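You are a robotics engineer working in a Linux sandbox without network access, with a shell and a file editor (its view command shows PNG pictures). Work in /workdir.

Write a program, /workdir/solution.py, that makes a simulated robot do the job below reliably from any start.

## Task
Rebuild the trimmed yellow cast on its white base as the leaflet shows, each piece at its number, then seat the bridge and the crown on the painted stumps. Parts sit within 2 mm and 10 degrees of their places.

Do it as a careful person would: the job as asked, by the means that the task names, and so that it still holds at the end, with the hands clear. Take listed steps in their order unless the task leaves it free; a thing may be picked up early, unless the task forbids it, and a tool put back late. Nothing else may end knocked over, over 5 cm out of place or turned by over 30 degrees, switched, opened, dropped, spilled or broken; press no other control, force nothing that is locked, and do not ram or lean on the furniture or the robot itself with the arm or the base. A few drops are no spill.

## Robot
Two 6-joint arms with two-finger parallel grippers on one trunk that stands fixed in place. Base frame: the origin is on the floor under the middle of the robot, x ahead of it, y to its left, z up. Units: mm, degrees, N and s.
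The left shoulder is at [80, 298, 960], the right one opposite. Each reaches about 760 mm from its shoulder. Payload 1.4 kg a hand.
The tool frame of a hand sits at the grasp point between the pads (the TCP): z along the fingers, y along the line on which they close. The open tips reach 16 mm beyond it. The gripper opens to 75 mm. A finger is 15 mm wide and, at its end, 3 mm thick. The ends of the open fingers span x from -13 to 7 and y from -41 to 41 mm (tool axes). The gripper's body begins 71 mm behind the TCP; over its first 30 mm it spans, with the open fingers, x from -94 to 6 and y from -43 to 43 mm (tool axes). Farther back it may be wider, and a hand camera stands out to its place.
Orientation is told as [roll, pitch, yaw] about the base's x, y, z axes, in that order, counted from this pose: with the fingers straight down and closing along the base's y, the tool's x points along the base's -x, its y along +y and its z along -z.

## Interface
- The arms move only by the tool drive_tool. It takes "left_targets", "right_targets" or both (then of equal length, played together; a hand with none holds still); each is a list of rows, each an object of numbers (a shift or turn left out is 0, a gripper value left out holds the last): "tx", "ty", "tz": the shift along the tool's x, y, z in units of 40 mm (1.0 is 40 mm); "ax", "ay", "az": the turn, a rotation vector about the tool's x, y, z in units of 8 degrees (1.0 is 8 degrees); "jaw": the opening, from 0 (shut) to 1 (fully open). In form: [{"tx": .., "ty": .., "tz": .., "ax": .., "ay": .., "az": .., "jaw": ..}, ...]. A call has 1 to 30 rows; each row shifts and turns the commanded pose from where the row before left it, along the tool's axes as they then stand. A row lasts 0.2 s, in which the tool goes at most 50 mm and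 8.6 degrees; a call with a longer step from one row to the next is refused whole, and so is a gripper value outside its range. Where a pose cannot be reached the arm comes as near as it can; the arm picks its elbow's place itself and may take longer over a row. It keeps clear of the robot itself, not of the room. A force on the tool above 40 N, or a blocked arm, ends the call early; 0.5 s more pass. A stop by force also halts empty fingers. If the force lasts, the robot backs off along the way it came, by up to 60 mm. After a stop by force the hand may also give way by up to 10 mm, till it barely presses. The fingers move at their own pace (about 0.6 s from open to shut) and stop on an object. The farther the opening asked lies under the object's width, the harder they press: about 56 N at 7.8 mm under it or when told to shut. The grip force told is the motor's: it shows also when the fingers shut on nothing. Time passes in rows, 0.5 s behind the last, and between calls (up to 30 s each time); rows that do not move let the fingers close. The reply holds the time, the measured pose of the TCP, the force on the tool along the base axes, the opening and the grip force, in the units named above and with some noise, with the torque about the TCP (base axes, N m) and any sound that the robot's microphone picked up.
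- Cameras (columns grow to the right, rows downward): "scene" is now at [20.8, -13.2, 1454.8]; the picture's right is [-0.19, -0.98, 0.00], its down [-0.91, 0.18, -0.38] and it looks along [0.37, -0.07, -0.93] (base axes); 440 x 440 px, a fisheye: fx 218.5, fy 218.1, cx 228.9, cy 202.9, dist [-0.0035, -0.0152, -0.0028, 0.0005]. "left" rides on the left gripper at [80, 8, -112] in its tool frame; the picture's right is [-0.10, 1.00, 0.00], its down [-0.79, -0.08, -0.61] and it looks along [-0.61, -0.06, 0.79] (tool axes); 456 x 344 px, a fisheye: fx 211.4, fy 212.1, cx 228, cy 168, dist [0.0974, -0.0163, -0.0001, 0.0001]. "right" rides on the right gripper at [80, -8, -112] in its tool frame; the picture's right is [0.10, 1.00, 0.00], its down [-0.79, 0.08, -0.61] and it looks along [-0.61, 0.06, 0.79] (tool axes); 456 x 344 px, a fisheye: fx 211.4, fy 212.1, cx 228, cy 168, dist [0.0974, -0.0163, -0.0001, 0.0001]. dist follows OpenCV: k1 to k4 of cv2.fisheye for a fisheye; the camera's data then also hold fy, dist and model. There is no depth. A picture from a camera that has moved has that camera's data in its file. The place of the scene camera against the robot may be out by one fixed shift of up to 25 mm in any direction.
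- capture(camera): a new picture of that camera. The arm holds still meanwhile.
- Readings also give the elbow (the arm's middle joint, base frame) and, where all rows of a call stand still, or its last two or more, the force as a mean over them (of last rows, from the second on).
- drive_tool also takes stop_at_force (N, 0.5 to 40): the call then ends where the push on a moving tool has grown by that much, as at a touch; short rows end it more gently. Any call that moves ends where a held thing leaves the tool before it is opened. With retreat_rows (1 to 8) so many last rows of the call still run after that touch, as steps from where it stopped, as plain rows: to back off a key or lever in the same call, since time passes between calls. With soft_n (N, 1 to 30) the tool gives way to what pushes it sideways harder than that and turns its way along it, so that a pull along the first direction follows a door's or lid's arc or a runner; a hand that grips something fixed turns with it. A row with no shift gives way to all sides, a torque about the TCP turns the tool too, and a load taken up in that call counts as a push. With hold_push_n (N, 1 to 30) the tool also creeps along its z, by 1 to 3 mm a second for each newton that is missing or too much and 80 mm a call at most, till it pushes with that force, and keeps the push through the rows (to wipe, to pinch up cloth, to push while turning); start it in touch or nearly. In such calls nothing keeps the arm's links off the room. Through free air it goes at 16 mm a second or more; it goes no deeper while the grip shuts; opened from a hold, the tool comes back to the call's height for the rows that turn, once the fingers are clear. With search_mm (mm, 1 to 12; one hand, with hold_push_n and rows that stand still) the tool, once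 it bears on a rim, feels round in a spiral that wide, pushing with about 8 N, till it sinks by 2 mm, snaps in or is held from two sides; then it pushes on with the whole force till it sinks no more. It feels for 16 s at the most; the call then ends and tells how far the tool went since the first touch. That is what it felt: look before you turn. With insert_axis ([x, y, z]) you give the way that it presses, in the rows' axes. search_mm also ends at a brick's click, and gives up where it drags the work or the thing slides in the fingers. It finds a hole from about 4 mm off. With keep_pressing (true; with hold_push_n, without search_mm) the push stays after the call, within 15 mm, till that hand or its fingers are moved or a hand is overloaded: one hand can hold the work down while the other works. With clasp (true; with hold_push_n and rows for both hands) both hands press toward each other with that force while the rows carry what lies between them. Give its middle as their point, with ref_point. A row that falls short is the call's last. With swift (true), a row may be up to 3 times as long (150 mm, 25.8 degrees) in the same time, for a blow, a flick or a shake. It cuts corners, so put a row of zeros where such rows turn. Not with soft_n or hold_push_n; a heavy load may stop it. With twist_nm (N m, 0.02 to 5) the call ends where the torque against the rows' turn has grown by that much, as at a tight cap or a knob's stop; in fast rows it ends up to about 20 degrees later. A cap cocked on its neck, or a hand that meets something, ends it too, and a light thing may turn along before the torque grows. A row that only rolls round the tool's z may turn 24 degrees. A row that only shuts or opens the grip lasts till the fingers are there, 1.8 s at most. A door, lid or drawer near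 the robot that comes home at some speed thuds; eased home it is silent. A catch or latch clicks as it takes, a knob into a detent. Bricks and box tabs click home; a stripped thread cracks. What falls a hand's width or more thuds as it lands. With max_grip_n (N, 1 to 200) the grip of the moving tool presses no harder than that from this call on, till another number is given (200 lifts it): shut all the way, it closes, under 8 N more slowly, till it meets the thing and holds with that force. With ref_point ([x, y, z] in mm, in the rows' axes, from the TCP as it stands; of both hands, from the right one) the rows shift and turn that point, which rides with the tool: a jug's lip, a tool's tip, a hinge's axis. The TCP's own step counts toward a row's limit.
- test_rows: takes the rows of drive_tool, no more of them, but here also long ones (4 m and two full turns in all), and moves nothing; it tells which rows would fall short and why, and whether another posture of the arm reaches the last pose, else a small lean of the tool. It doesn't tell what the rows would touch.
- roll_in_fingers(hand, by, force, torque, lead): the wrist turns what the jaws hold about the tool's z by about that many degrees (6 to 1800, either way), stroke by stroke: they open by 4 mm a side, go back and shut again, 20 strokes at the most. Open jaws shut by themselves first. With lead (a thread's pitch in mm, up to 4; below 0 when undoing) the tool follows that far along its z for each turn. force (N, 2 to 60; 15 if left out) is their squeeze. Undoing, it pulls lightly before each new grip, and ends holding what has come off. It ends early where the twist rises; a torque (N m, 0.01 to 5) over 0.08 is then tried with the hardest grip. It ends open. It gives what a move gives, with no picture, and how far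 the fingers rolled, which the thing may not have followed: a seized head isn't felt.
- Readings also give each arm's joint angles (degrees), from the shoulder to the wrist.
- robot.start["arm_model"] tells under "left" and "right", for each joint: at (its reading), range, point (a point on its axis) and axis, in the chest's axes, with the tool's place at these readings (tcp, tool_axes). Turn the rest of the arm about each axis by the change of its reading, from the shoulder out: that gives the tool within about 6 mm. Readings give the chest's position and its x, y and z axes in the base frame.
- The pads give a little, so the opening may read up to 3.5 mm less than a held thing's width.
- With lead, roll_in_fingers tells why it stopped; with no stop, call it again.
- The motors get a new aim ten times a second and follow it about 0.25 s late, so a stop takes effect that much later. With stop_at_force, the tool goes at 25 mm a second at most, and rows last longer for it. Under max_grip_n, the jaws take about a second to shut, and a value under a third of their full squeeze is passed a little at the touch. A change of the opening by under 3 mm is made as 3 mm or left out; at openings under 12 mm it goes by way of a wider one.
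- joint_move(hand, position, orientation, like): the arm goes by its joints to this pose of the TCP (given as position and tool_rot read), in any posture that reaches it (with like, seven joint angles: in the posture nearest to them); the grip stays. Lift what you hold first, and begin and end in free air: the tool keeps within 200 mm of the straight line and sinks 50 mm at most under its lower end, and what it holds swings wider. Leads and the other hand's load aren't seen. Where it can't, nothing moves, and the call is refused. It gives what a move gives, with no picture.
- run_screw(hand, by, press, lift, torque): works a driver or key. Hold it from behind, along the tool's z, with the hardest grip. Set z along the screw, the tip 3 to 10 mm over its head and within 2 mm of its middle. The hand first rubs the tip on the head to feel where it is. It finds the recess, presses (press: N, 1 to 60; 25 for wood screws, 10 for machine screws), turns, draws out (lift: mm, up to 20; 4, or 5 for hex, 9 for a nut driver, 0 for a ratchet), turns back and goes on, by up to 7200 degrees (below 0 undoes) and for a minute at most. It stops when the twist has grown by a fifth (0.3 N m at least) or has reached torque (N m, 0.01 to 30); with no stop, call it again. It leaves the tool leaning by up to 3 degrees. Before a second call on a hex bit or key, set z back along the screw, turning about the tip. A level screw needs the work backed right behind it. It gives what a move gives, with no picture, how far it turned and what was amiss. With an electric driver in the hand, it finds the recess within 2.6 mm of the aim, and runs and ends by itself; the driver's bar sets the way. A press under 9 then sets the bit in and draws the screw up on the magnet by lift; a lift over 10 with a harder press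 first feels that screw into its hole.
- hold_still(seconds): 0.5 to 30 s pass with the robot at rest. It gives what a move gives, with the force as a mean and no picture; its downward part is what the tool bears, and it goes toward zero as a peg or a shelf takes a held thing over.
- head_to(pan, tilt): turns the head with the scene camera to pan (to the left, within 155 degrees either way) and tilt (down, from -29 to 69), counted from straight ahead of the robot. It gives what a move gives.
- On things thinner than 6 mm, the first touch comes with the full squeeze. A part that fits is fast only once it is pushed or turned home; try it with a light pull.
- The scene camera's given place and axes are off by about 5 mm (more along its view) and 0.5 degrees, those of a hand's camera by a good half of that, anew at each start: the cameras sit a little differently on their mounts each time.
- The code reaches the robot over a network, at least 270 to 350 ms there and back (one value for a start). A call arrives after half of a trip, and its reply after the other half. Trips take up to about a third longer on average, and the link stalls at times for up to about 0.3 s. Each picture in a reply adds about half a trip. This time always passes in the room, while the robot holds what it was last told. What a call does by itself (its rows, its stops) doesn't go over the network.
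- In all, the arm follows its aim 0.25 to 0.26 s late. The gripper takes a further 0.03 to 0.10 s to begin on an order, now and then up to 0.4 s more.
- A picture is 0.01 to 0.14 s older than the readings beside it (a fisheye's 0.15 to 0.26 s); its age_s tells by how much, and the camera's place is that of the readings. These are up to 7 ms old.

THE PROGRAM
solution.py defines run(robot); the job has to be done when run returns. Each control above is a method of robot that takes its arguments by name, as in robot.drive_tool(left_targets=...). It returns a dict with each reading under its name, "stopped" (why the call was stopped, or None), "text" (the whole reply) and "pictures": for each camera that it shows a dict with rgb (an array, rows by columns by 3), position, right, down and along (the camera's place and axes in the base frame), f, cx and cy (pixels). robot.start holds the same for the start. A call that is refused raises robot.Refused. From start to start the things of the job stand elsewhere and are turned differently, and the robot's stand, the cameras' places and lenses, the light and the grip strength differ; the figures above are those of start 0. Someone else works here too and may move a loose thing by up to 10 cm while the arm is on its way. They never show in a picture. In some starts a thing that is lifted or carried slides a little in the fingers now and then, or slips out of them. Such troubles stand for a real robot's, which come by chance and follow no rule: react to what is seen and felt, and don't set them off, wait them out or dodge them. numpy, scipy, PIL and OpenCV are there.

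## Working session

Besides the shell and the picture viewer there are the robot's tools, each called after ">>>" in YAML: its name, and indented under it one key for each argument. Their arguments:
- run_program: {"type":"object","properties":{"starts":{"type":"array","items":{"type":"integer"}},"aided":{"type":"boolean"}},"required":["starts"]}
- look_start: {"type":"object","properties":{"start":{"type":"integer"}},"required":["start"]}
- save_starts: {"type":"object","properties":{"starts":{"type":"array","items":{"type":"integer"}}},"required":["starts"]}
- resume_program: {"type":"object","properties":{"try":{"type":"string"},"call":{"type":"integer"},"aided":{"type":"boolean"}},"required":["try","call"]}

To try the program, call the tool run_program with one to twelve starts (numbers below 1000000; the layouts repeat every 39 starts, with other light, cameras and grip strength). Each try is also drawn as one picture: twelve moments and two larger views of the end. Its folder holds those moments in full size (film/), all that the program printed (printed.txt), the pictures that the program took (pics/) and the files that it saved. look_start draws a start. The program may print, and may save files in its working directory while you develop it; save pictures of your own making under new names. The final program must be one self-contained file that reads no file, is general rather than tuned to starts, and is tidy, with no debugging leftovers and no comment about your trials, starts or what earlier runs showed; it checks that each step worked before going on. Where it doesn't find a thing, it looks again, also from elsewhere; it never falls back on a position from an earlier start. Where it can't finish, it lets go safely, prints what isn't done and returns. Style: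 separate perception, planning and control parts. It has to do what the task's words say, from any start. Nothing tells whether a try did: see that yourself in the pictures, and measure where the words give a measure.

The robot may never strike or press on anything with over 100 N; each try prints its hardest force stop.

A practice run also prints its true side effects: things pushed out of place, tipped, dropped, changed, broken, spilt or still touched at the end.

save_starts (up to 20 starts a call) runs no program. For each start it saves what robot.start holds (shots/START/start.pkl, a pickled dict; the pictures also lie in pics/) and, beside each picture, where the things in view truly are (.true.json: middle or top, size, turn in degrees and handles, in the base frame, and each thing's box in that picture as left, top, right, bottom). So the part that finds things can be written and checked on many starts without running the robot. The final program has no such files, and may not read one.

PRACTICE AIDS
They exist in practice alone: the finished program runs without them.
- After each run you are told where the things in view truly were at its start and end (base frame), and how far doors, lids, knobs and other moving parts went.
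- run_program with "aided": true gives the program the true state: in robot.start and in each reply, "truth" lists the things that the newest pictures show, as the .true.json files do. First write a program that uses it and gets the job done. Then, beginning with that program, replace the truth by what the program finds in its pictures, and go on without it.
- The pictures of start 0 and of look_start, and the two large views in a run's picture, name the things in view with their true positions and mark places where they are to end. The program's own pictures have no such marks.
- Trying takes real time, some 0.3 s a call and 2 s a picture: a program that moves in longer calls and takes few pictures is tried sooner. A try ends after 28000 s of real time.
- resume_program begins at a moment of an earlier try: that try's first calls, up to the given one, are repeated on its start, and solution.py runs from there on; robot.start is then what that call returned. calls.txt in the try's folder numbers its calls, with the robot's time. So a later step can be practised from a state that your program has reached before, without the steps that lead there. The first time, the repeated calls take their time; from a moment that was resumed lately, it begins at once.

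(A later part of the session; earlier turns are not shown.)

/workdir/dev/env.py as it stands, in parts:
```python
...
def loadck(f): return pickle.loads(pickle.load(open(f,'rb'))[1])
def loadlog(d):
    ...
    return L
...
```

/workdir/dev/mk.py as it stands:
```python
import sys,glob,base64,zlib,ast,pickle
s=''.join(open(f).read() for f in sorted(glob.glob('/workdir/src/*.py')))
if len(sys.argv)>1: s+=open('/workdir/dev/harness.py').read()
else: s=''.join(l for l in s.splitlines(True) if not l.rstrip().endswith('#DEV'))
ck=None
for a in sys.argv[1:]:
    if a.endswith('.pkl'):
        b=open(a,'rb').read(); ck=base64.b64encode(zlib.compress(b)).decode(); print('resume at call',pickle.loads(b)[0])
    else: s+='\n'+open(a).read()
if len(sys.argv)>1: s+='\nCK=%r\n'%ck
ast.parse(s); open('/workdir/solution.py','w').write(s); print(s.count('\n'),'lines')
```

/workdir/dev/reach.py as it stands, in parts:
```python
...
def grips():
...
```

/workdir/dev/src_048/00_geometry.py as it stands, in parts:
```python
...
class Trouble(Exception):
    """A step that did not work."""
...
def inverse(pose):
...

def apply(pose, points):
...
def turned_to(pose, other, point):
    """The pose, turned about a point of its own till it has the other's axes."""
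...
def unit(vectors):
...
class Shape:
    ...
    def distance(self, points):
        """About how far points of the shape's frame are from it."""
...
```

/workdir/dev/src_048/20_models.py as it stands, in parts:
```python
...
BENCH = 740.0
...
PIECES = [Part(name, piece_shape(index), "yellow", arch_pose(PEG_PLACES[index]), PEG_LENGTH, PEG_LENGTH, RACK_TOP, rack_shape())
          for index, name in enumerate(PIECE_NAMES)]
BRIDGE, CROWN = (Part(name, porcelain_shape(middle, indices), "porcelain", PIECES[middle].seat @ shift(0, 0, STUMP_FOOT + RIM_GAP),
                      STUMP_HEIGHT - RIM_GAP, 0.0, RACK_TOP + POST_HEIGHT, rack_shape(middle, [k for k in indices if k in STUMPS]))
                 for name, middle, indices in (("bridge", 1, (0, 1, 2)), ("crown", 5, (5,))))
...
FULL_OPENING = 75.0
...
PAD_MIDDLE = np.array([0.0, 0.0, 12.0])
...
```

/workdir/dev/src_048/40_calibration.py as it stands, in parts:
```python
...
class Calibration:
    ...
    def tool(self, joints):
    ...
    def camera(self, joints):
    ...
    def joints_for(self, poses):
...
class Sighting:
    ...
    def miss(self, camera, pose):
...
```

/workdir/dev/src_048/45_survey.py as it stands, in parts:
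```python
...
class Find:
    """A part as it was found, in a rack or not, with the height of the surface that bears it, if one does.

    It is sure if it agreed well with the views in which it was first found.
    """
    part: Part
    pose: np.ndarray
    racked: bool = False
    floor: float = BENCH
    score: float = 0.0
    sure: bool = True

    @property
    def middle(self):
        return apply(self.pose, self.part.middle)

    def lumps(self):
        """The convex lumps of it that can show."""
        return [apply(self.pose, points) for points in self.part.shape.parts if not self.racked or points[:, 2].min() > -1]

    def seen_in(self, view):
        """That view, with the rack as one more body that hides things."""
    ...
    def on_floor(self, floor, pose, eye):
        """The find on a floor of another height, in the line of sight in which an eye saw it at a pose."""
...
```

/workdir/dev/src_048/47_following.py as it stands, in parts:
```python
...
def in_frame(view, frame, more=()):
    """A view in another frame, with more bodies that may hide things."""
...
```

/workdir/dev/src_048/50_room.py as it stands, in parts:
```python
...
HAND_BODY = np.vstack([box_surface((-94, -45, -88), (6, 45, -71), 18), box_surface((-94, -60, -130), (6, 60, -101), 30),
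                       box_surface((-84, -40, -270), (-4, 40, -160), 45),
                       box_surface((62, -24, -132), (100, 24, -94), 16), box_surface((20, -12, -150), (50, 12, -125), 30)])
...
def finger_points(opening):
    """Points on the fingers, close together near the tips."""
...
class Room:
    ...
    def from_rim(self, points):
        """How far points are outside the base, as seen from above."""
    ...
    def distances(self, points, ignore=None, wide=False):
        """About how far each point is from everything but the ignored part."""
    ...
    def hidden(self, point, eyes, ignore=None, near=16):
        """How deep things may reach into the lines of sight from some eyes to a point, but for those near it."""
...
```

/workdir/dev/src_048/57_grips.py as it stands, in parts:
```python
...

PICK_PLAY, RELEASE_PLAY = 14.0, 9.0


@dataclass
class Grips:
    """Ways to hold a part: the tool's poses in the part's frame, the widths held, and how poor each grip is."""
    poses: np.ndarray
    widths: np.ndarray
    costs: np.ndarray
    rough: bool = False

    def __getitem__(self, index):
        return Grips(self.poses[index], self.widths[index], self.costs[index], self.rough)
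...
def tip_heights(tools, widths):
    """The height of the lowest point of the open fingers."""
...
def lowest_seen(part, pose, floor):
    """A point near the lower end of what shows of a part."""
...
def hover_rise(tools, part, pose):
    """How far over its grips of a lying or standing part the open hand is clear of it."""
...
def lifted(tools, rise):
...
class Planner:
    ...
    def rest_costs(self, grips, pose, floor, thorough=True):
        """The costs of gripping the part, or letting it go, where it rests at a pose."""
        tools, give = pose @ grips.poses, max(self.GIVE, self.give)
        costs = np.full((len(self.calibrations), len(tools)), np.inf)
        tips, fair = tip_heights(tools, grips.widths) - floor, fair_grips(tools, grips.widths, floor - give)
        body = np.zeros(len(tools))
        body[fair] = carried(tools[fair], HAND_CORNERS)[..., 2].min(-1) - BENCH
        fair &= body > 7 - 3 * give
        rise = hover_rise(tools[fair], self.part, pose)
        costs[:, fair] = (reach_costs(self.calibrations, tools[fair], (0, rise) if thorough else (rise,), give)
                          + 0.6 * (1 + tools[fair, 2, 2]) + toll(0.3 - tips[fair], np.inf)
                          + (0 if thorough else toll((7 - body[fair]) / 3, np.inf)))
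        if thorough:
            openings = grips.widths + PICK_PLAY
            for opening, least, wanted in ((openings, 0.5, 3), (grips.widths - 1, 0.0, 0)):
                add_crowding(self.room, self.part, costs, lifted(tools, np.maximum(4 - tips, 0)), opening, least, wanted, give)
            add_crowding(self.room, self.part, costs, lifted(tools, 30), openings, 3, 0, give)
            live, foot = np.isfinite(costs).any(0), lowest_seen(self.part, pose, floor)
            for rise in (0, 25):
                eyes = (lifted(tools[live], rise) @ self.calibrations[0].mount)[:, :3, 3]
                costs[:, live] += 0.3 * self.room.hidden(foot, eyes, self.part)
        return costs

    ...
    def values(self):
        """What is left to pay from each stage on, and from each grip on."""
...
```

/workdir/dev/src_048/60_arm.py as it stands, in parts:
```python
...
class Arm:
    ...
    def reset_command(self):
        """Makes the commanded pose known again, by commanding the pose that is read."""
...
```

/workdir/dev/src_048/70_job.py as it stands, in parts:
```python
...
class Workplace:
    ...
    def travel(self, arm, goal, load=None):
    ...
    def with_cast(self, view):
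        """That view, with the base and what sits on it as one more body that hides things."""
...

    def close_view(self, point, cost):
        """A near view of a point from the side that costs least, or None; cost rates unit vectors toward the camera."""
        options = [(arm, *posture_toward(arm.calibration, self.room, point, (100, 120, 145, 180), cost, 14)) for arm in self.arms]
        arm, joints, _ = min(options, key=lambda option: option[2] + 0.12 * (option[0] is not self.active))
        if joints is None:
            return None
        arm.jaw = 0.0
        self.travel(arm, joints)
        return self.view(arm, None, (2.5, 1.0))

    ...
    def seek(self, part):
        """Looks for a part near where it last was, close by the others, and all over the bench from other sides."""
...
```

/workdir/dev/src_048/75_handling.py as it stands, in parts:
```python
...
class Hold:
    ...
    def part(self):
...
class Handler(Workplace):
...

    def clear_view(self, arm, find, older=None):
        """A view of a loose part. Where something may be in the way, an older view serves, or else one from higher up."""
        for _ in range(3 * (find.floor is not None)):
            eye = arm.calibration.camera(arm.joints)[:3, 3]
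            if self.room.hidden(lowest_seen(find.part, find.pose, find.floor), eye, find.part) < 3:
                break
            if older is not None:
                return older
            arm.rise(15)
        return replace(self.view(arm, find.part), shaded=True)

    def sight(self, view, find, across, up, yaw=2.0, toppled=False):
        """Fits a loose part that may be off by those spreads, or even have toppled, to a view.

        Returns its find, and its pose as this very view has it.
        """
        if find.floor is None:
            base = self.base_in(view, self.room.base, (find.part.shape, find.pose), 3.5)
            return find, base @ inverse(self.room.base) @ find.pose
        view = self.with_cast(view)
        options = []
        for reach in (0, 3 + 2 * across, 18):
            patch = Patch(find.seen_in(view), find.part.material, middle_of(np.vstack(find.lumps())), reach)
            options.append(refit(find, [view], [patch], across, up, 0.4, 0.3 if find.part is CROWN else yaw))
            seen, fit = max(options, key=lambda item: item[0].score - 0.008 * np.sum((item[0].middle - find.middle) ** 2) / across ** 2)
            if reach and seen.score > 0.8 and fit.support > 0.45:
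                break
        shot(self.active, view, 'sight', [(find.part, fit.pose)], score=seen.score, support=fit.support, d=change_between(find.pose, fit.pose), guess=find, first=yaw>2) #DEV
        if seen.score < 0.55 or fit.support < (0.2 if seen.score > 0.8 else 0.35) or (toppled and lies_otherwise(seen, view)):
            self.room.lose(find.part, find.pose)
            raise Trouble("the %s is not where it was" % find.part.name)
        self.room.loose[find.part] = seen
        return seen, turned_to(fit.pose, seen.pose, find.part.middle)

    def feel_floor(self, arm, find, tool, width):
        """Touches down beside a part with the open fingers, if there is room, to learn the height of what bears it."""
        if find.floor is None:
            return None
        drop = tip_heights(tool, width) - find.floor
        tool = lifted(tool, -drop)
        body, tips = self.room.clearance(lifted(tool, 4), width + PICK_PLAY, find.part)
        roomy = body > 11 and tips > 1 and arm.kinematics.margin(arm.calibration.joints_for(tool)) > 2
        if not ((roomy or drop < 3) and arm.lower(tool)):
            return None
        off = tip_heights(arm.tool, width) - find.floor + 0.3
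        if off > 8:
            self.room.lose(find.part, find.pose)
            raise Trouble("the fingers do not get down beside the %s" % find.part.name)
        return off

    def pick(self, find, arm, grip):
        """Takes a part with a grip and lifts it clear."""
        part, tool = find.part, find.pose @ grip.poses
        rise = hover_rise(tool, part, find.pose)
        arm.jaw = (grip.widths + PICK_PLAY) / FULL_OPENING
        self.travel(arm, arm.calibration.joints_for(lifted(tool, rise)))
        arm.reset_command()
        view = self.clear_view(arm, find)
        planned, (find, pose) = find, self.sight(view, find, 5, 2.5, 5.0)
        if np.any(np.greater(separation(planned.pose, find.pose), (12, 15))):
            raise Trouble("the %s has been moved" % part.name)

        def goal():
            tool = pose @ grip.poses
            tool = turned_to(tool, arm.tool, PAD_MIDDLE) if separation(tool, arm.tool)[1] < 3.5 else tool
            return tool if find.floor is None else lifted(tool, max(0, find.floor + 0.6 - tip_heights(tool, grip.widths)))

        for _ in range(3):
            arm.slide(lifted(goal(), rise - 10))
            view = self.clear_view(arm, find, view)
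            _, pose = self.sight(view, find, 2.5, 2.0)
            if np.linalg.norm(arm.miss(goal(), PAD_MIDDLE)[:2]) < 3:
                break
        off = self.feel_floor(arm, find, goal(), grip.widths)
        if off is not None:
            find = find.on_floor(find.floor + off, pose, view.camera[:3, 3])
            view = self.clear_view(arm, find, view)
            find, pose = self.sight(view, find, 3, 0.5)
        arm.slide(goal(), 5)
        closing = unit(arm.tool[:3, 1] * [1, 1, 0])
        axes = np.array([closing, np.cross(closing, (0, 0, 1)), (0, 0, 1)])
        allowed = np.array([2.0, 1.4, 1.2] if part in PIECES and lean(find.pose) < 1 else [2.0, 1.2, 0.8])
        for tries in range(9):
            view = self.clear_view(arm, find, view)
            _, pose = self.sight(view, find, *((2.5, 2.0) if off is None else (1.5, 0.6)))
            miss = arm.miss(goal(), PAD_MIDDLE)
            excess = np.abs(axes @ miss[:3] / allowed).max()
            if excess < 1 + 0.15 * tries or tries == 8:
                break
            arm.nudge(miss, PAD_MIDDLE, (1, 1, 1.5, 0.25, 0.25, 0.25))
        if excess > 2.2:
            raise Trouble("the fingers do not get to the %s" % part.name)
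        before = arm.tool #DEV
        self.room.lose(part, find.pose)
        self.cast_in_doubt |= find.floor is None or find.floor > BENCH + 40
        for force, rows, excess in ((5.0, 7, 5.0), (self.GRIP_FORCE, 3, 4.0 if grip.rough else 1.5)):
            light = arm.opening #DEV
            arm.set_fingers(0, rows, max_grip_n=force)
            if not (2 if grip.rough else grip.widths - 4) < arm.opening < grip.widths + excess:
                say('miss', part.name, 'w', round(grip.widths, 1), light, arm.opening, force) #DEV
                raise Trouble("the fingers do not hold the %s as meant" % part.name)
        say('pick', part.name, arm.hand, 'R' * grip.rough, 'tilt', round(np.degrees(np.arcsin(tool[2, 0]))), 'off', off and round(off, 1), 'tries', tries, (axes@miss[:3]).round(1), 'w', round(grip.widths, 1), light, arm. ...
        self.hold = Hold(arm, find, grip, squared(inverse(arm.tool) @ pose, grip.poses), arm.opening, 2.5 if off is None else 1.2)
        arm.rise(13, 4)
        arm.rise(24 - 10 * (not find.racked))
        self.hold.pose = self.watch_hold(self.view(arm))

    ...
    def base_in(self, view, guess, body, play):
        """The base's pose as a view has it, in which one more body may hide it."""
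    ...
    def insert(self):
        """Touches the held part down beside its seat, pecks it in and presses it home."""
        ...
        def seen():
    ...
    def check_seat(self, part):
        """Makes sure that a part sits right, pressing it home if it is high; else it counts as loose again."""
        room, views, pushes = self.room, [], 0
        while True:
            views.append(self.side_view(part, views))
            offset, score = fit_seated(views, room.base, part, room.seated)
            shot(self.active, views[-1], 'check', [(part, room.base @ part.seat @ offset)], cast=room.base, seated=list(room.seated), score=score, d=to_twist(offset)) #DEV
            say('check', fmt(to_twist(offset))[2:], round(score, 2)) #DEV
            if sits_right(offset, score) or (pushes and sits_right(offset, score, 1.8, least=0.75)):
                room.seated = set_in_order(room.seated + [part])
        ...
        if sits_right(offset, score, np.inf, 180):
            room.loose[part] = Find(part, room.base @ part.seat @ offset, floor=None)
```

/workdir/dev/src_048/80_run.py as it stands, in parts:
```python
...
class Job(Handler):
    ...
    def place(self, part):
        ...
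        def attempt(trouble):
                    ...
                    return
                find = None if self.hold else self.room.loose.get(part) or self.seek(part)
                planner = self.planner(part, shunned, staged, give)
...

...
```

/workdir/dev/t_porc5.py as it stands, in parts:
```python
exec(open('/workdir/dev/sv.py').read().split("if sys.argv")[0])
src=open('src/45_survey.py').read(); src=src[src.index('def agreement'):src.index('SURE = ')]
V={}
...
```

```bash
cd /workdir && cat > dev/ex.py <<'E'
import sys; sys.path.insert(0,'dev'); from ed import *
sub('45_survey','''    It is sure if it agreed well with the views in which it was first found.
    """''','''    It is sure if it agreed well with the views in which it was first found, and tied if its pose is reckoned from the base's.
    """''',
'''    sure: bool = True

''','''    sure: bool = True
    tied: bool = False

''')
sub('57_grips','''PICK_PLAY, RELEASE_PLAY = 14.0, 9.0

''','''PICK_PLAY, RELEASE_PLAY = 14.0, 9.0


def on_base(floor):
    return floor is None or floor > BENCH + 40


def play_on(floor):
    """How much wider than a part the fingers open to take it from a floor; there is little room on the base."""
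    return 7.0 if on_base(floor) else PICK_PLAY

''',
'''            openings = grips.widths + PICK_PLAY
''','''            openings = grips.widths + play_on(floor)
''')
sub('70_job','''    def close_view(self, point, cost):''','''    def close_view(self, point, cost, ignore=None, steadiness=(2.5, 1.0)):''',
'''        return self.view(arm, None, (2.5, 1.0))''','''        return self.view(arm, ignore, steadiness)''')
sub('75_handling','''    def clear_view(self, arm, find, older=None):
        """A view of a loose part. Where something may be in the way, an older view serves, or else one from higher up."""
        for _ in range(3 * (find.floor is not None)):
            eye = arm.calibration.camera(arm.joints)[:3, 3]
            if self.room.hidden(lowest_seen(find.part, find.pose, find.floor), eye, find.part) < 3:
                break
''','''    def in_sight(self, find, camera):
        return find.floor is not None and self.room.hidden(lowest_seen(find.part, find.pose, find.floor), camera[:3, 3], find.part) < 3

    def clear_view(self, arm, find, older=None):
        """A view of a loose part. Where something may be in the way, an older view serves, or else one from higher up."""
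        for _ in range(3 * (not find.tied)):
            if self.in_sight(find, arm.calibration.camera(arm.joints)):
                break
''',
'''        Returns its find, and its pose as this very view has it.
        """
        if find.floor is None:
            base = self.base_in(view, self.room.base, (find.part.shape, find.pose), 3.5)
            return find, base @ inverse(self.room.base) @ find.pose
        view = self.with_cast(view)
''','''        Returns its find, and its pose as this very view has it. For a tied part that does not show, the base tells that.
        """
        frame = np.eye(4)
        if find.tied:
            frame, up = self.base_in(view, self.room.base, (find.part.shape, find.pose), 3.5) @ inverse(self.room.base), 0.5
            view = replace(view, camera=inverse(frame) @ view.camera, others=[(shape, inverse(frame) @ pose) for shape, pose in view.others])
            if not self.in_sight(find, view.camera):
                return find, frame @ find.pose
        view = self.with_cast(view)
'''.replace("replace(view, camera=inverse(frame) @ view.camera, others=[(shape, inverse(frame) @ pose) for shape, pose in view.others])","in_frame(view, frame)"),
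'''        return seen, turned_to(fit.pose, seen.pose, find.part.middle)
''','''        return seen, frame @ turned_to(fit.pose, seen.pose, find.part.middle)

    def locate(self, part):
        """The find of a part. One that lies on the base or may be hidden by it is tied to it, in a view of both."""
        find = self.room.loose.get(part) or self.seek(part)
        if find.floor is None or self.room.from_rim(find.middle) > 30:
            return find
        outward = unit((find.middle - self.room.base[:3, 3]) * [1, 1, 0]) * (not on_base(find.floor))
        view = self.close_view(find.middle, lambda d: -2 * d[..., 2] - d @ outward, part, (1e-3, 1e-3))
        return find if view is None else self.sight(view, replace(find, tied=True), 5, 0.5, 5.0)[0]
''',
'''        if find.floor is None:
            return None
        drop =''','''        if find.tied:
            return None
        drop =''',
'''        arm.jaw = (grip.widths + PICK_PLAY) / FULL_OPENING
        self.travel(arm, arm.calibration.joints_for(lifted(tool, rise)))
        arm.reset_command()
''','''        arm.jaw = (grip.widths + play_on(find.floor)) / FULL_OPENING
        self.travel(arm, arm.calibration.joints_for(lifted(tool, rise)))
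        arm.reset_command()
        if not on_base(find.floor) and self.in_sight(find, tool @ arm.calibration.mount):
            find = replace(find, tied=False)
''',
'''            return tool if find.floor is None else lifted(tool, max(0, find.floor + 0.6 - tip_heights(tool, grip.widths)))
''','''            floor = -np.inf if find.floor is None else find.floor + find.tied * (pose - find.pose)[2, 3]
            return lifted(tool, max(0, floor + 0.6 - tip_heights(tool, grip.widths)))
''',
'''            if np.linalg.norm(arm.miss(goal(), PAD_MIDDLE)[:2]) < 3:
''','''            if np.linalg.norm(arm.miss(goal(), PAD_MIDDLE)[:2]) < 1 + play_on(find.floor) / 7:
''',
'''find.floor is None or find.floor > BENCH + 40
''','''on_base(find.floor)
''',
'''room.base @ part.seat @ offset, floor=None)''','''room.base @ part.seat @ offset, floor=None, tied=True)''')
sub('80_run','''self.room.loose.get(part) or self.seek(part)''','''self.locate(part)''')
E
python dev/ex.py && grep -n "def follow_base" -B1 -A22 src/35_finding.py | cut -c1-170; python - <<'E'
exec(open("dev/env.py").read())
ds=[]
for f in sorted(glob.glob('runs/04[0-8]_*/ck_0.pkl')):
    try: w,=loadck(f)
    except Exception as e: continue
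    ds.append((f[5:-9],int(min(w.room.from_rim(q.middle) for q in w.room.loose.values()))))
print(sorted(ds,key=lambda a:a[1])[:14],len(ds))
E
```

```text
33-
34:def follow_base(view, guess, seated, play):
35-    """Fits the base near a guess that may be off by some play, from several starts if the first is in doubt."""
36-    fits = []
37-    for x, y in np.vstack([(0, 0), ring(play, 6)]):
38-        fits.append(track_base(view, shift(x, y, 0) @ guess, seated, (6, 4, 2, 2), (3, 0.8)))
39-        if fits[-1].support > 0.88 or not play:
40-            break
41-    return max(fits, key=lambda fit: fit.support)
42-
43-
44-def find_base(view, middle, half, seated=()):
45-    """Seeks the white disc, then in it the block's outline and its dark sockets and numbers."""
46-    centre = find_white_disc(view.picture, middle, half)
47-    if centre is None:
48-        return None
49-    step, top = 1.25, BENCH + BASE_HEIGHT
50-    grid = level_grid(centre, 90, step, top)
51-    grey = np.log(view.picture.sample(view.picture.project(grid)).min(2) + 5)
52-    white = view.picture.sample(view.picture.project(grid), view.picture.map_of("white"))
53-    square = np.ones((9, 9), np.uint8)
54-    spots = np.minimum(cv2.morphologyEx(grey, cv2.MORPH_BLACKHAT, square), 0.6) * cv2.morphologyEx(white, cv2.MORPH_CLOSE, square)
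55-    steps = np.minimum(np.hypot(*np.gradient(grey)), 0.12) * cv2.dilate(white, square[:3, :3]) / 0.2
56-    spots, steps = (cv2.GaussianBlur(m, (0, 0), 1.3) - cv2.GaussianBlur(m, (0, 0), 5) for m in (spots, steps))
[('048_start21', 21), ('040_start1', 25), ('041_start1', 25), ('043_start14', 26), ('040_start12', 29), ('041_start12', 29), ('043_start2', 33), ('040_start3', 34), ('041_start16', 34), ('040_start16', 35), ('043_start16', 35), ('048_start27', 35), ('048_start28', 36), ('048_start22', 38)] 38
```

```bash
cd /workdir && cat > dev/ex.py <<'E'
import sys; sys.path.insert(0,'dev'); from ed import *
cut('75_handling','    def locate(self, part):','    def feel_floor(','''    def tie(self, find):
        """Ties the find of a part on or by the base to it, in a view of both."""
        outward = unit((find.middle - self.room.base[:3, 3]) * [1, 1, 0]) * (not on_base(find.floor))
        view = self.close_view(find.middle, lambda d: -2 * d[..., 2] - d @ outward, find.part, (1e-3, 1e-3))
        return find if view is None else self.sight(view, replace(find, tied=True), 5, 0.5, 5.0)[0]

    def locate(self, part):
        find = self.room.loose.get(part) or self.seek(part)
        return self.tie(find) if find.floor is not None and on_base(find.floor) else find

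''')
sub('75_handling','''        if not on_base(find.floor) and self.in_sight(find, tool @ arm.calibration.mount):
            find = replace(find, tied=False)
''','',
'''        part, tool = find.part, find.pose @ grip.poses
        rise = hover_rise(tool, part, find.pose)
''','''        part, rise = find.part, hover_rise(find.pose @ grip.poses, find.part, find.pose)
        if not on_base(find.floor):
            hidden = not self.in_sight(find, lifted(find.pose @ grip.poses, rise) @ arm.calibration.mount)
            find = self.tie(find) if hidden and self.room.from_rim(find.middle) < 35 else replace(find, tied=False)
''',
'''        self.travel(arm, arm.calibration.joints_for(lifted(tool, rise)))
        arm.reset_command()
        view = self.clear_view(arm, find)
''','''        self.travel(arm, arm.calibration.joints_for(lifted(find.pose @ grip.poses, rise)))
        arm.reset_command()
        view = self.clear_view(arm, find)
''',
"round(np.degrees(np.arcsin(tool[2, 0]))), 'off'","round(np.degrees(np.arcsin(arm.tool[2, 0]))), 'T' * find.tied, 'off'")
E
python dev/ex.py && python dev/mk.py dev/exp_run.py runs/048_start20/ck_7.pkl && cat dev/exp_run.py
```

```text
resume at call 463
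3165 lines
def run(robot):
    robot=Proxy(robot); t0=time.process_time()
    try:
        if CK:
            w,=restore(); w.room.last_seen={k:v for k,v in w.room.last_seen.items() if np.ndim(v)==2}
        else:
            w=Job(robot); w.get_ready(); checkpoint('0',w)
            say([(p.name[:3],round(float(f.score),1),round(lean(f.pose)),'R'*int(f.racked)) for p,f in w.room.loose.items() if f.score<1.05 or lean(f.pose)>1], len(w.room.loose))
        w.assemble()
        w.leave(); print('DONE')
    except Exception: print(traceback.format_exc()[-400:])
    finally: save_log(); say('cpu',round(time.process_time()-t0),'t',robot.last.get('time'))
```

>>> resume_program:
  try: "048_start20"
  call: 463
  aided: true

```text
start 20: the program ran to its end; ended at 2155 s after 501 calls; force stops 0; side effects: dc piece3 is still touched; picture: runs/050_start20/film.png
truly, at the start (base frame, mm): white cast base middle [389.0, 74.0, 767.0], turned 124.0 degrees; red die middle [532.0, 165.0, 754.0], turned 64.0 degrees; gap piece middle [427.0, 199.0, 751.0], turned -9.0 degrees; blue die middle [503.0, 140.0, 754.0], turned -61.0 degrees; short front piece middle [341.0, 195.0, 760.0], turned -43.0 degrees; long front piece middle [512.0, -141.0, 755.0], turned 104.0 degrees; green die middle [464.0, 158.0, 754.0], turned -116.0 degrees; molar piece middle [445.0, -97.0, 745.0], turned -59.0 degrees; porcelain bridge middle [392.0, 251.0, 766.0], turned -43.0 degrees; wooden die rack middle [340.0, 195.0, 753.0], turned -43.0 degrees; wooden die rack middle [508.0, 35.0, 753.0], turned -50.0 degrees; bur stand middle [568.0, -94.0, 751.0], turned -45.0 degrees
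truly, at the end (base frame, mm): white cast base middle [389.0, 74.0, 767.0], turned 123.0 degrees; red die middle [392.0, 45.0, 798.0], turned 38.0 degrees; gap piece middle [400.0, 52.0, 795.0], turned 46.0 degrees; blue die middle [384.0, 69.0, 798.0], turned 91.0 degrees; short front piece middle [410.0, 75.0, 799.0], turned 88.0 degrees; long front piece middle [395.0, 94.0, 799.0], turned 166.0 degrees; green die middle [373.0, 93.0, 798.0], turned -161.0 degrees; molar piece middle [364.0, 89.0, 799.0], turned -152.0 degrees; porcelain bridge middle [399.0, 52.0, 811.0], turned 47.0 degrees; porcelain crown middle [537.0, 60.0, 766.0], turned -50.0 degrees; wooden die rack middle [341.0, 193.0, 753.0], turned -43.0 degrees; wooden die rack middle [508.0, 35.0, 753.0], turned -50.0 degrees; blue polishing lens middle [615.0, 29.0, 764.0], turned -45.0 degrees; bur stand middle [568.0, -94.0, 751.0], turned -45.0 degrees; black sanding drum middle [634.0, 10.0, 767.0], turned -45.0 degrees; green polishing cone middle [653.0, -9.0, 770.0], turned -45.0 degrees
Trouble: the bridge does not sit right
Trouble: the bridge does not sit right
Trouble: the bridge does not sit right
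Trouble: the bridge does not sit right
Trouble: the fingers do not get to the blue die
Trouble: the fingers do not get to the blue die
Trouble: the fingers do not get to the blue die
(self.command)] * rows, **options)
    ~~~~~~~~~^^^^^^^^^^^^^^^^^^^^^^^^^^^^^^^^^^^^^^^^^^^^^^^^^^^^^^^^^
  File "solution.py", line 2125, in send
    reply = self.robot.drive_tool(**{self.hand + "_targets": rows}, **options)
  File "solution.py", line 3126, in call
    if self.n>self.cap: raise RuntimeError('call cap')
                        ^^^^^^^^^^^^^^^^^^^^^^^^^^^^^^
RuntimeError: call cap
```

```bash
cd /workdir; python dev/t_tr.py 050_start20 463 2000 blue | cut -c1-150 | tail -45
```

```text
607 check [0. -0.8 8.4 0.7] 1.24
609 check [-0.2 -1.1 8. -0.2] 1.26
622 check [-0.2 0.7 8.4 0.3] 1.25
624 TROUBLE the bridge does not sit right
624 check [-0.4 -0.2 8.5 -0.6] 1.25
627 review blue -0.0 0.7
629 check [-1.5 -0. -0.1 -0.1] 0.76
632 check [-0.5 0.3 -0.1 0.1] 0.97
650 pick bridge right tilt -15 T off None tries 2 [0.1 -0.2 -0.5] w 10.4 9.7 9.7 F 26.7 sc 0.00 sank [0.1 0.1 -0.]
674 in [-0.3 -3.5 4.9] [0.9 0.4 6.7] [-2.3 -0.1 0.9] P[-1.4 0.1 1.2] P[-1.2 0.4 1.] aim [-1.3 -0.1 5.1] h 0.3 [0.3 0.7 -0.]
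681 check [-0.1 -1.4 8. 0.9] 1.24
683 check [-0.3 -0.9 8. 0.1] 1.26
696 check [-0.4 0.3 8.3 0.2] 1.27
698 check [-0.5 -0.1 8.3 -0.4] 1.28
711 check [-0.6 0.4 8. -0.4] 1.27
713 TROUBLE the bridge does not sit right
713 check [-0.7 -0. 8. -1.2] 1.28
716 review blue -0.1 0.67
718 check [0.2 0. 0. -0.1] 0.79
721 check [0. -0.1 -0. 0.1] 0.99
740 pick bridge left tilt 0 T off None tries 3 [-0.1 -0.3 0.1] w 10.4 9.9 9.9 F 27.5 sc 0.00 sank [0.2 -0.4 0.3]
758 in [0.3 -3. 4.] [-0.5 0.6 -0.5] P[-0.4 0.2 -0.5] P[-0.3 0.2 -0.2] aim [-0.1 0.1 4.] h 0.3 [0.8 0.6 0.6]
766 check [-0.4 0.4 7.8 0.7] 1.21
768 check [-0.6 -1.4 7.6 0.] 1.24
781 check [-0.8 -0.2 7.6 0.4] 1.24
783 check [-0.8 -0.6 7.9 -0.4] 1.25
796 check [-0.6 -0.2 7.9 0.1] 1.24
798 TROUBLE the bridge does not sit right
798 check [-0.7 -0.2 8.2 -0.7] 1.25
801 review blue 2.3 0.57
803 check [-1.4 -0.2 -0.4 -0.3] 0.78
806 check [0.4 0.4 0.4 0.5] 0.62
816     exam l90 [ 1.  -0.1] 1.27
818     true [383  66 797] t90 y77 | sight [385  65 797] l90 1.24
821     true [383  66 797] t90 y77 | sight [385  64 797] l90 1.23
845 TROUBLE the fingers do not get to the blue die
857     true [383  66 797] t90 y77 | sight [385  65 797] l89 1.23
860     true [383  66 797] t90 y77 | sight [386  64 797] l90 1.24
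884 TROUBLE the fingers do not get to the blue die
896     true [383  66 797] t90 y77 | sight [386  64 797] l89 1.22
900     true [383  66 797] t90 y77 | sight [386  65 797] l90 1.23
924 TROUBLE the fingers do not get to the blue die
935     true [383  66 797] t90 y77 | sight [385  65 796] l89 1.23
939     true [383  66 797] t90 y77 | sight [385  65 797] l90 1.21
964 cpu 136 t 2155.3
```

```bash
cd /workdir && python dev/t_dump.py 050_start20 818 846 blue | cut -c1-130 | grep -v "glide cmd" | head -30; python dev/sv.py 050_start20 818 925 sight 15 70
```

```text
818 sight tip [431.7   6.7 787. ] seen [385.6  65.4 797.2] ([383.0, 66.0, 797.0], 77.0, 90)
821 sight tip [385.9  64.5 824.2] seen [386.   65.  797.2] ([383.0, 66.0, 797.0], 77.0, 90)
823 sight tip [387.2  67.4 816.7] seen [384.7  65.3 797.6] ([383.0, 66.0, 797.0], 77.0, 90)
825 sight tip [384.4  66.9 816.5] seen [385.4  64.7 797.3] ([383.0, 66.0, 797.0], 77.0, 90)
827 sight tip [387.4  64.7 817.7] seen [385.2  65.1 797.4] ([383.0, 66.0, 797.0], 77.0, 90)
829 sight tip [387.7  64.8 806.4] seen [383.1  65.8 797.8] ([383.0, 66.0, 797.0], 77.0, 90)
830 nudge cmd [ 0.  -0.1 -0.1  1.4  0.   0.7] got [-0.1 -0.   0.1 -0.1  0.   0.1]
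831 sight tip [387.7  64.8 806.4] seen [382.7  65.9 798. ] ([383.0, 66.0, 797.0], 77.0, 90)
832 nudge cmd [ 0.  -1.2 -0.1  2.1  0.   1.3] got [-0.1 -0.6  0.   1.   0.   0.8]
833 sight tip [385.8  65.6 808.1] seen [384.2  65.3 797.5] ([383.0, 66.0, 797.0], 77.0, 90)
834 nudge cmd [ 0.   1.1 -0.1  0.   0.   0. ] got [ 0.   0.2 -0.1  0.   0.1  0.1]
835 sight tip [386.2  65.6 807.7] seen [384.2  65.2 797.4] ([383.0, 66.0, 797.0], 77.0, 90)
836 nudge cmd [-0.   1.1 -0.1  0.   0.  -0. ] got [ 0.1  0.3 -0.1 -0.2  0.1  0.2]
837 sight tip [386.4  65.3 806.8] seen [385.1  65.3 797.3] ([383.0, 66.0, 797.0], 77.0, 90)
838 nudge cmd [-0.   1.  -0.1  0.   0.  -1.2] got [-0.1  0.2 -0.1 -0.1 -0.1 -1. ]
839 sight tip [387.1  65.7 806.5] seen [384.8  65.3 797.4] ([383.0, 66.0, 797.0], 77.0, 90)
840 nudge cmd [ 0.   1.  -0.1  0.   0.   0. ] got [-0.1  0.3 -0.1 -0.3 -0.1  0.1]
841 sight tip [387.6  65.  806. ] seen [385.1  65.2 797.1] ([383.0, 66.0, 797.0], 77.0, 90)
842 nudge cmd [ 0.  -0.1 -0.1  1.2  0.   0. ] got [ 0.1  0.1 -0.   0.   0.1  0.1]
843 sight tip [387.5  65.  805.8] seen [386.1  64.8 797.2] ([383.0, 66.0, 797.0], 77.0, 90)
844 nudge cmd [-0.   0.9 -0.1  0.   0.  -0.9] got [ 0.1 -0.   0.  -0.   0.1 -0.5]
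845 sight tip [388.   65.3 805.9] seen [385.1  65.1 797.2] ([383.0, 66.0, 797.0], 77.0, 90)
```

View /workdir/dev/a.png

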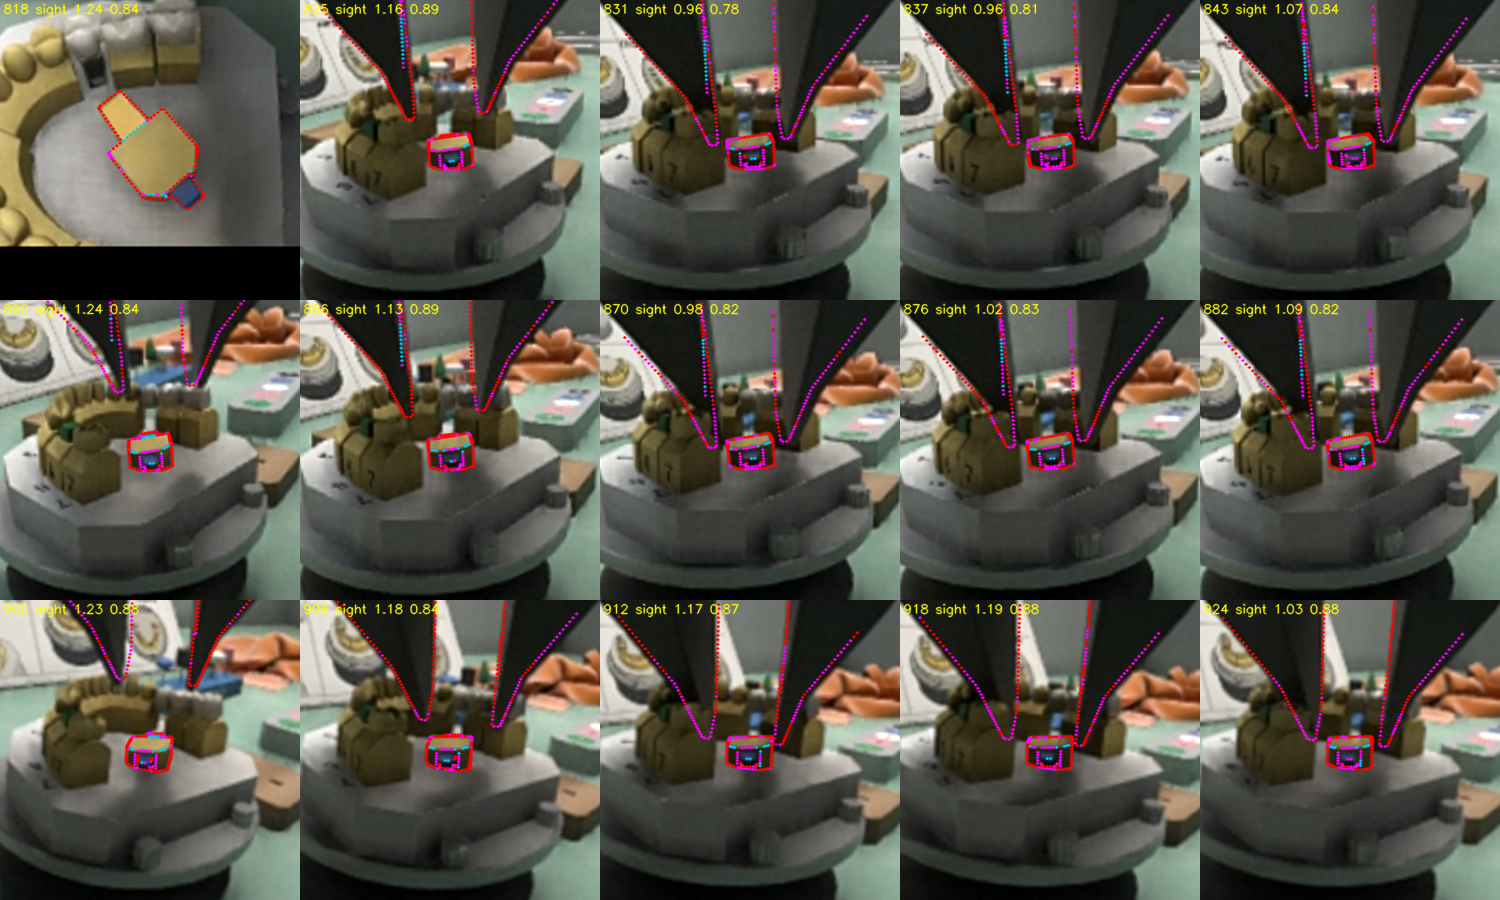

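```bash
cd /workdir && python - <<'E'
exec(open("dev/env.py").read())
L=loadlog('runs/050_start20'); w,=loadck('runs/048_start20/ck_7.pkl'); room=w.room
p=PIECES[2]; room.seated=[q for q in room.seated if q is not p]
for e in L:
    if e['kind']=='shot' and e['call'] in (829,845,884,924):
        T=e['tool']; pts=apply(T,finger_points(e['opening'])); 
        ds={q.name[:5]:q.shape.distance(apply(inverse(room.base@q.seat),pts)) for q in room.seated}
        print(e['call'],'tilt %.0f'%np.degrees(np.arcsin(T[2,0])),'tips %.1f'%(pts[:,2].min()-794),{k:(round(float(d.min()),1),finger_points(e['opening'])[d.argmin()].round().tolist()) for k,d in ds.items() if d.min()<5},'body',room.distances(apply(T,HAND_BODY),p,True).min().round(1))
E
```

```text
829 tilt -45 tips 4.0 {'red d': (2.6, [-1.0, -13.0, 16.0]), 'gap p': (4.4, [-1.0, -10.0, 16.0]), 'long ': (4.8, [6.0, 16.0, 1.0]), 'green': (2.8, [6.0, 17.0, -5.0]), 'molar': (3.4, [6.0, 18.0, -12.0])} body 50.3
845 tilt -45 tips 3.6 {'red d': (2.7, [-4.0, -13.0, 16.0]), 'gap p': (4.0, [-4.0, -10.0, 16.0]), 'long ': (4.2, [6.0, 16.0, 1.0]), 'green': (2.4, [6.0, 17.0, -5.0]), 'molar': (3.5, [6.0, 12.0, -12.0])} body 50.8
884 tilt -45 tips 3.2 {'red d': (2.2, [-4.0, -13.0, 16.0]), 'gap p': (3.4, [-4.0, -10.0, 16.0]), 'long ': (4.2, [6.0, 15.0, 6.0]), 'green': (2.2, [6.0, 17.0, -5.0]), 'molar': (2.3, [6.0, 18.0, -12.0])} body 49.2
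924 tilt -45 tips 4.7 {'red d': (4.1, [-4.0, -13.0, 16.0]), 'long ': (3.8, [6.0, 15.0, 6.0]), 'green': (1.6, [6.0, 17.0, -5.0]), 'molar': (3.5, [6.0, 11.0, -5.0])} body 49.7
```

```bash
cd /workdir && python - <<'E'
exec(open("dev/env.py").read())
L=loadlog('runs/050_start20')
for e in L:
    if e['kind']=='base' and (818<=e['call']<=846 or 900<=e['call']<=925): print(e['call'],'%.2f'%e['support'],(e['d']*[1,1,1,57,57,57]).round(1))
E
grep -n "FINGER_CUTS\|FINGER_FRONT\|PAD_CORNERS =\|PAD_MIDDLE =" src/*.py | head -6 | cut -c1-220; grep -n "def track_base" -A10 src/35_finding.py | cut -c1-170
```

```text
818 0.84 [ 1.8  1.3  1.2 -0.3  1.2 -0.8]
821 0.83 [ 1.4  1.5  1.3 -0.6  0.1 -0.6]
823 0.88 [ 1.  -0.   1.1 -0.3  0.3 -0.9]
825 0.88 [ 0.8  0.1  0.9 -0.4  0.2 -1.1]
827 0.88 [ 0.9  0.3  0.8 -0.3  0.2 -1.1]
829 0.81 [ 1.1  0.5  1.  -0.3  0.4 -0.7]
831 0.82 [ 1.1  0.6  1.1 -0.3  0.6 -0.8]
833 0.83 [ 1.   0.5  1.2 -0.3  0.5 -0.7]
835 0.84 [ 0.8  0.7  1.1 -0.3  0.4 -0.7]
837 0.84 [ 0.7  0.8  1.  -0.3  0.5 -0.7]
839 0.83 [ 0.9  0.7  0.9 -0.3  0.2 -0.8]
841 0.85 [ 1.2  0.6  1.  -0.3  0.7 -0.9]
843 0.84 [ 1.   0.6  0.8 -0.3  0.5 -0.8]
845 0.81 [ 1.   0.7  0.9 -0.4  0.4 -0.7]
900 0.80 [ 2.  -1.3  1.6 -0.   0.3 -1.3]
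902 0.82 [-0.1  0.6  1.9 -0.2  0.3 -1. ]
904 0.82 [ 1.9 -1.3  1.7 -0.2  0.7 -1.1]
906 0.81 [-0.   0.5  1.9 -0.1 -0.1 -0.9]
908 0.81 [ 1.3 -0.4  1.8 -0.1  0.2 -1. ]
910 0.83 [ 0.6 -0.2  2.  -0.   0.3 -0.7]
912 0.81 [ 1.3 -0.3  1.7 -0.   0.2 -1.1]
914 0.78 [ 1.1 -0.1  1.7 -0.1  0.2 -0.9]
916 0.83 [ 1.  -0.3  1.7 -0.2  0.  -1.2]
918 0.84 [ 1.2 -0.5  1.6 -0.   0.3 -1.2]
920 0.85 [ 1.1  0.1  1.7 -0.1  0.5 -1.1]
922 0.82 [ 1.1  0.2  1.8 -0.1  0.5 -0.9]
924 0.81 [ 0.9  0.4  1.4 -0.   0.3 -1.2]
src/20_models.py:231:FINGER_FRONT = 6.0
src/20_models.py:232:FINGER_CUTS = ((15.4, -6.7, 0.0, 2.55, 0.0), (-11.7, -32.0, 1.2, 7.44, 1.2), (-38.0, -64.0, 3.0, 18.4, 5.0), (-60.0, -90.0, 4.0, 24.0, 6.0))
src/20_models.py:234:PAD_CORNERS = np.array([(6.5, 0, 16), (-5.5, 0, 16), (-32, 0, -11.7), (-64, 0, -38), (6.5, 0, -38)])
src/20_models.py:235:PAD_MIDDLE = np.array([0.0, 0.0, 12.0])
src/20_models.py:243:        cuts = [[(x, side * (tenths / 20 + y), z) for x, y in ((FINGER_FRONT, inner), (FINGER_FRONT, outer), (back, rear), (back, rear + 0.5 * outer))]
src/20_models.py:244:                for z, back, inner, outer, rear in FINGER_CUTS]
29:def track_base(view, guess, seated=(), reaches=(5, 3, 2, 2), spread=(10, 5)):
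30-    """Fits the base, with the parts that are seated on it, in one view."""
31-    return fit_shape(cast_shape(tuple(seated)), guess, information(*spread), [view], reaches)
32-
33-
34-def follow_base(view, guess, seated, play):
35-    """Fits the base near a guess that may be off by some play, from several starts if the first is in doubt."""
36-    fits = []
37-    for x, y in np.vstack([(0, 0), ring(play, 6)]):
38-        fits.append(track_base(view, shift(x, y, 0) @ guess, seated, (6, 4, 2, 2), (3, 0.8)))
39-        if fits[-1].support > 0.88 or not play:
```

```bash
cd /workdir && cat > dev/ex.py <<'E'
import sys; sys.path.insert(0,'dev'); from ed import *
sub('75_handling','''        if find.tied:
            return None
        drop =''','''        if find.floor is None:
            return None
        drop =''',
'''width + PICK_PLAY, find.part)''','''width + play_on(find.floor), find.part)''',
'''            floor = -np.inf if find.floor is None else find.floor + find.tied * (pose - find.pose)[2, 3]
''','',
'''            raise Trouble("the %s has been moved" % part.name)

''','''            raise Trouble("the %s has been moved" % part.name)
        floor = -np.inf if find.floor is None else find.floor

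''',
'''        if off is not None:
            find = find.on_floor(find.floor + off, pose, view.camera[:3, 3])
            view = self.clear_view(arm, find, view)
            find, pose = self.sight(view, find, 3, 0.5)
''','''        floor += USUAL_OFF if off is None else off
        if not find.tied and (off is not None or part is CROWN):
            find = find.on_floor(floor, pose, view.camera[:3, 3])
            view = self.clear_view(arm, find, view)
            find, pose = self.sight(view, find, 3, 0.5)
''',
'''*((2.5, 2.0) if off is None else (1.5, 0.6)))''','''*((2.5, 2.0) if off is None and part is not CROWN else (1.5, 0.6)))''')
E
cat dev/t_off.py | head -30; grep -h "pick " runs/04[0-9]_*/say.txt | grep "off None" | awk '{print $3}' | sort | uniq -c
```

```text
import glob,re,numpy as np
res=[];allo=[];none=0;tot=0;nn={}
for f in sorted(glob.glob('runs/04[138]_start*/say.txt')):
    h={'left':[],'right':[]}
    for l in open(f):
        m=re.search(r'pick (.*?) (left|right) +R? *tilt (-?\d+) off (\S+)',l)
        if m:
            tot+=1
            if m[4]=='None': none+=1; nn[m[1]]=nn.get(m[1],0)+1; continue
            o=float(m[4]); allo.append(o)
            if len(h[m[2]])>=2: res.append((o-np.median(h[m[2]]+[1.9]),o-1.9,m[1] in('crown','bridge')))
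            h[m[2]].append(o)
res=np.array(res); print(tot,none,nn,np.mean(allo),np.std(allo),res[:,:2].std(0),res[res[:,2]>0,:2].mean(0),res[res[:,2]>0,:2].std(0))
      4 blue
      9 crown
      6 gap
      5 green
      5 long
      2 molar
     12 red
      1 short
```

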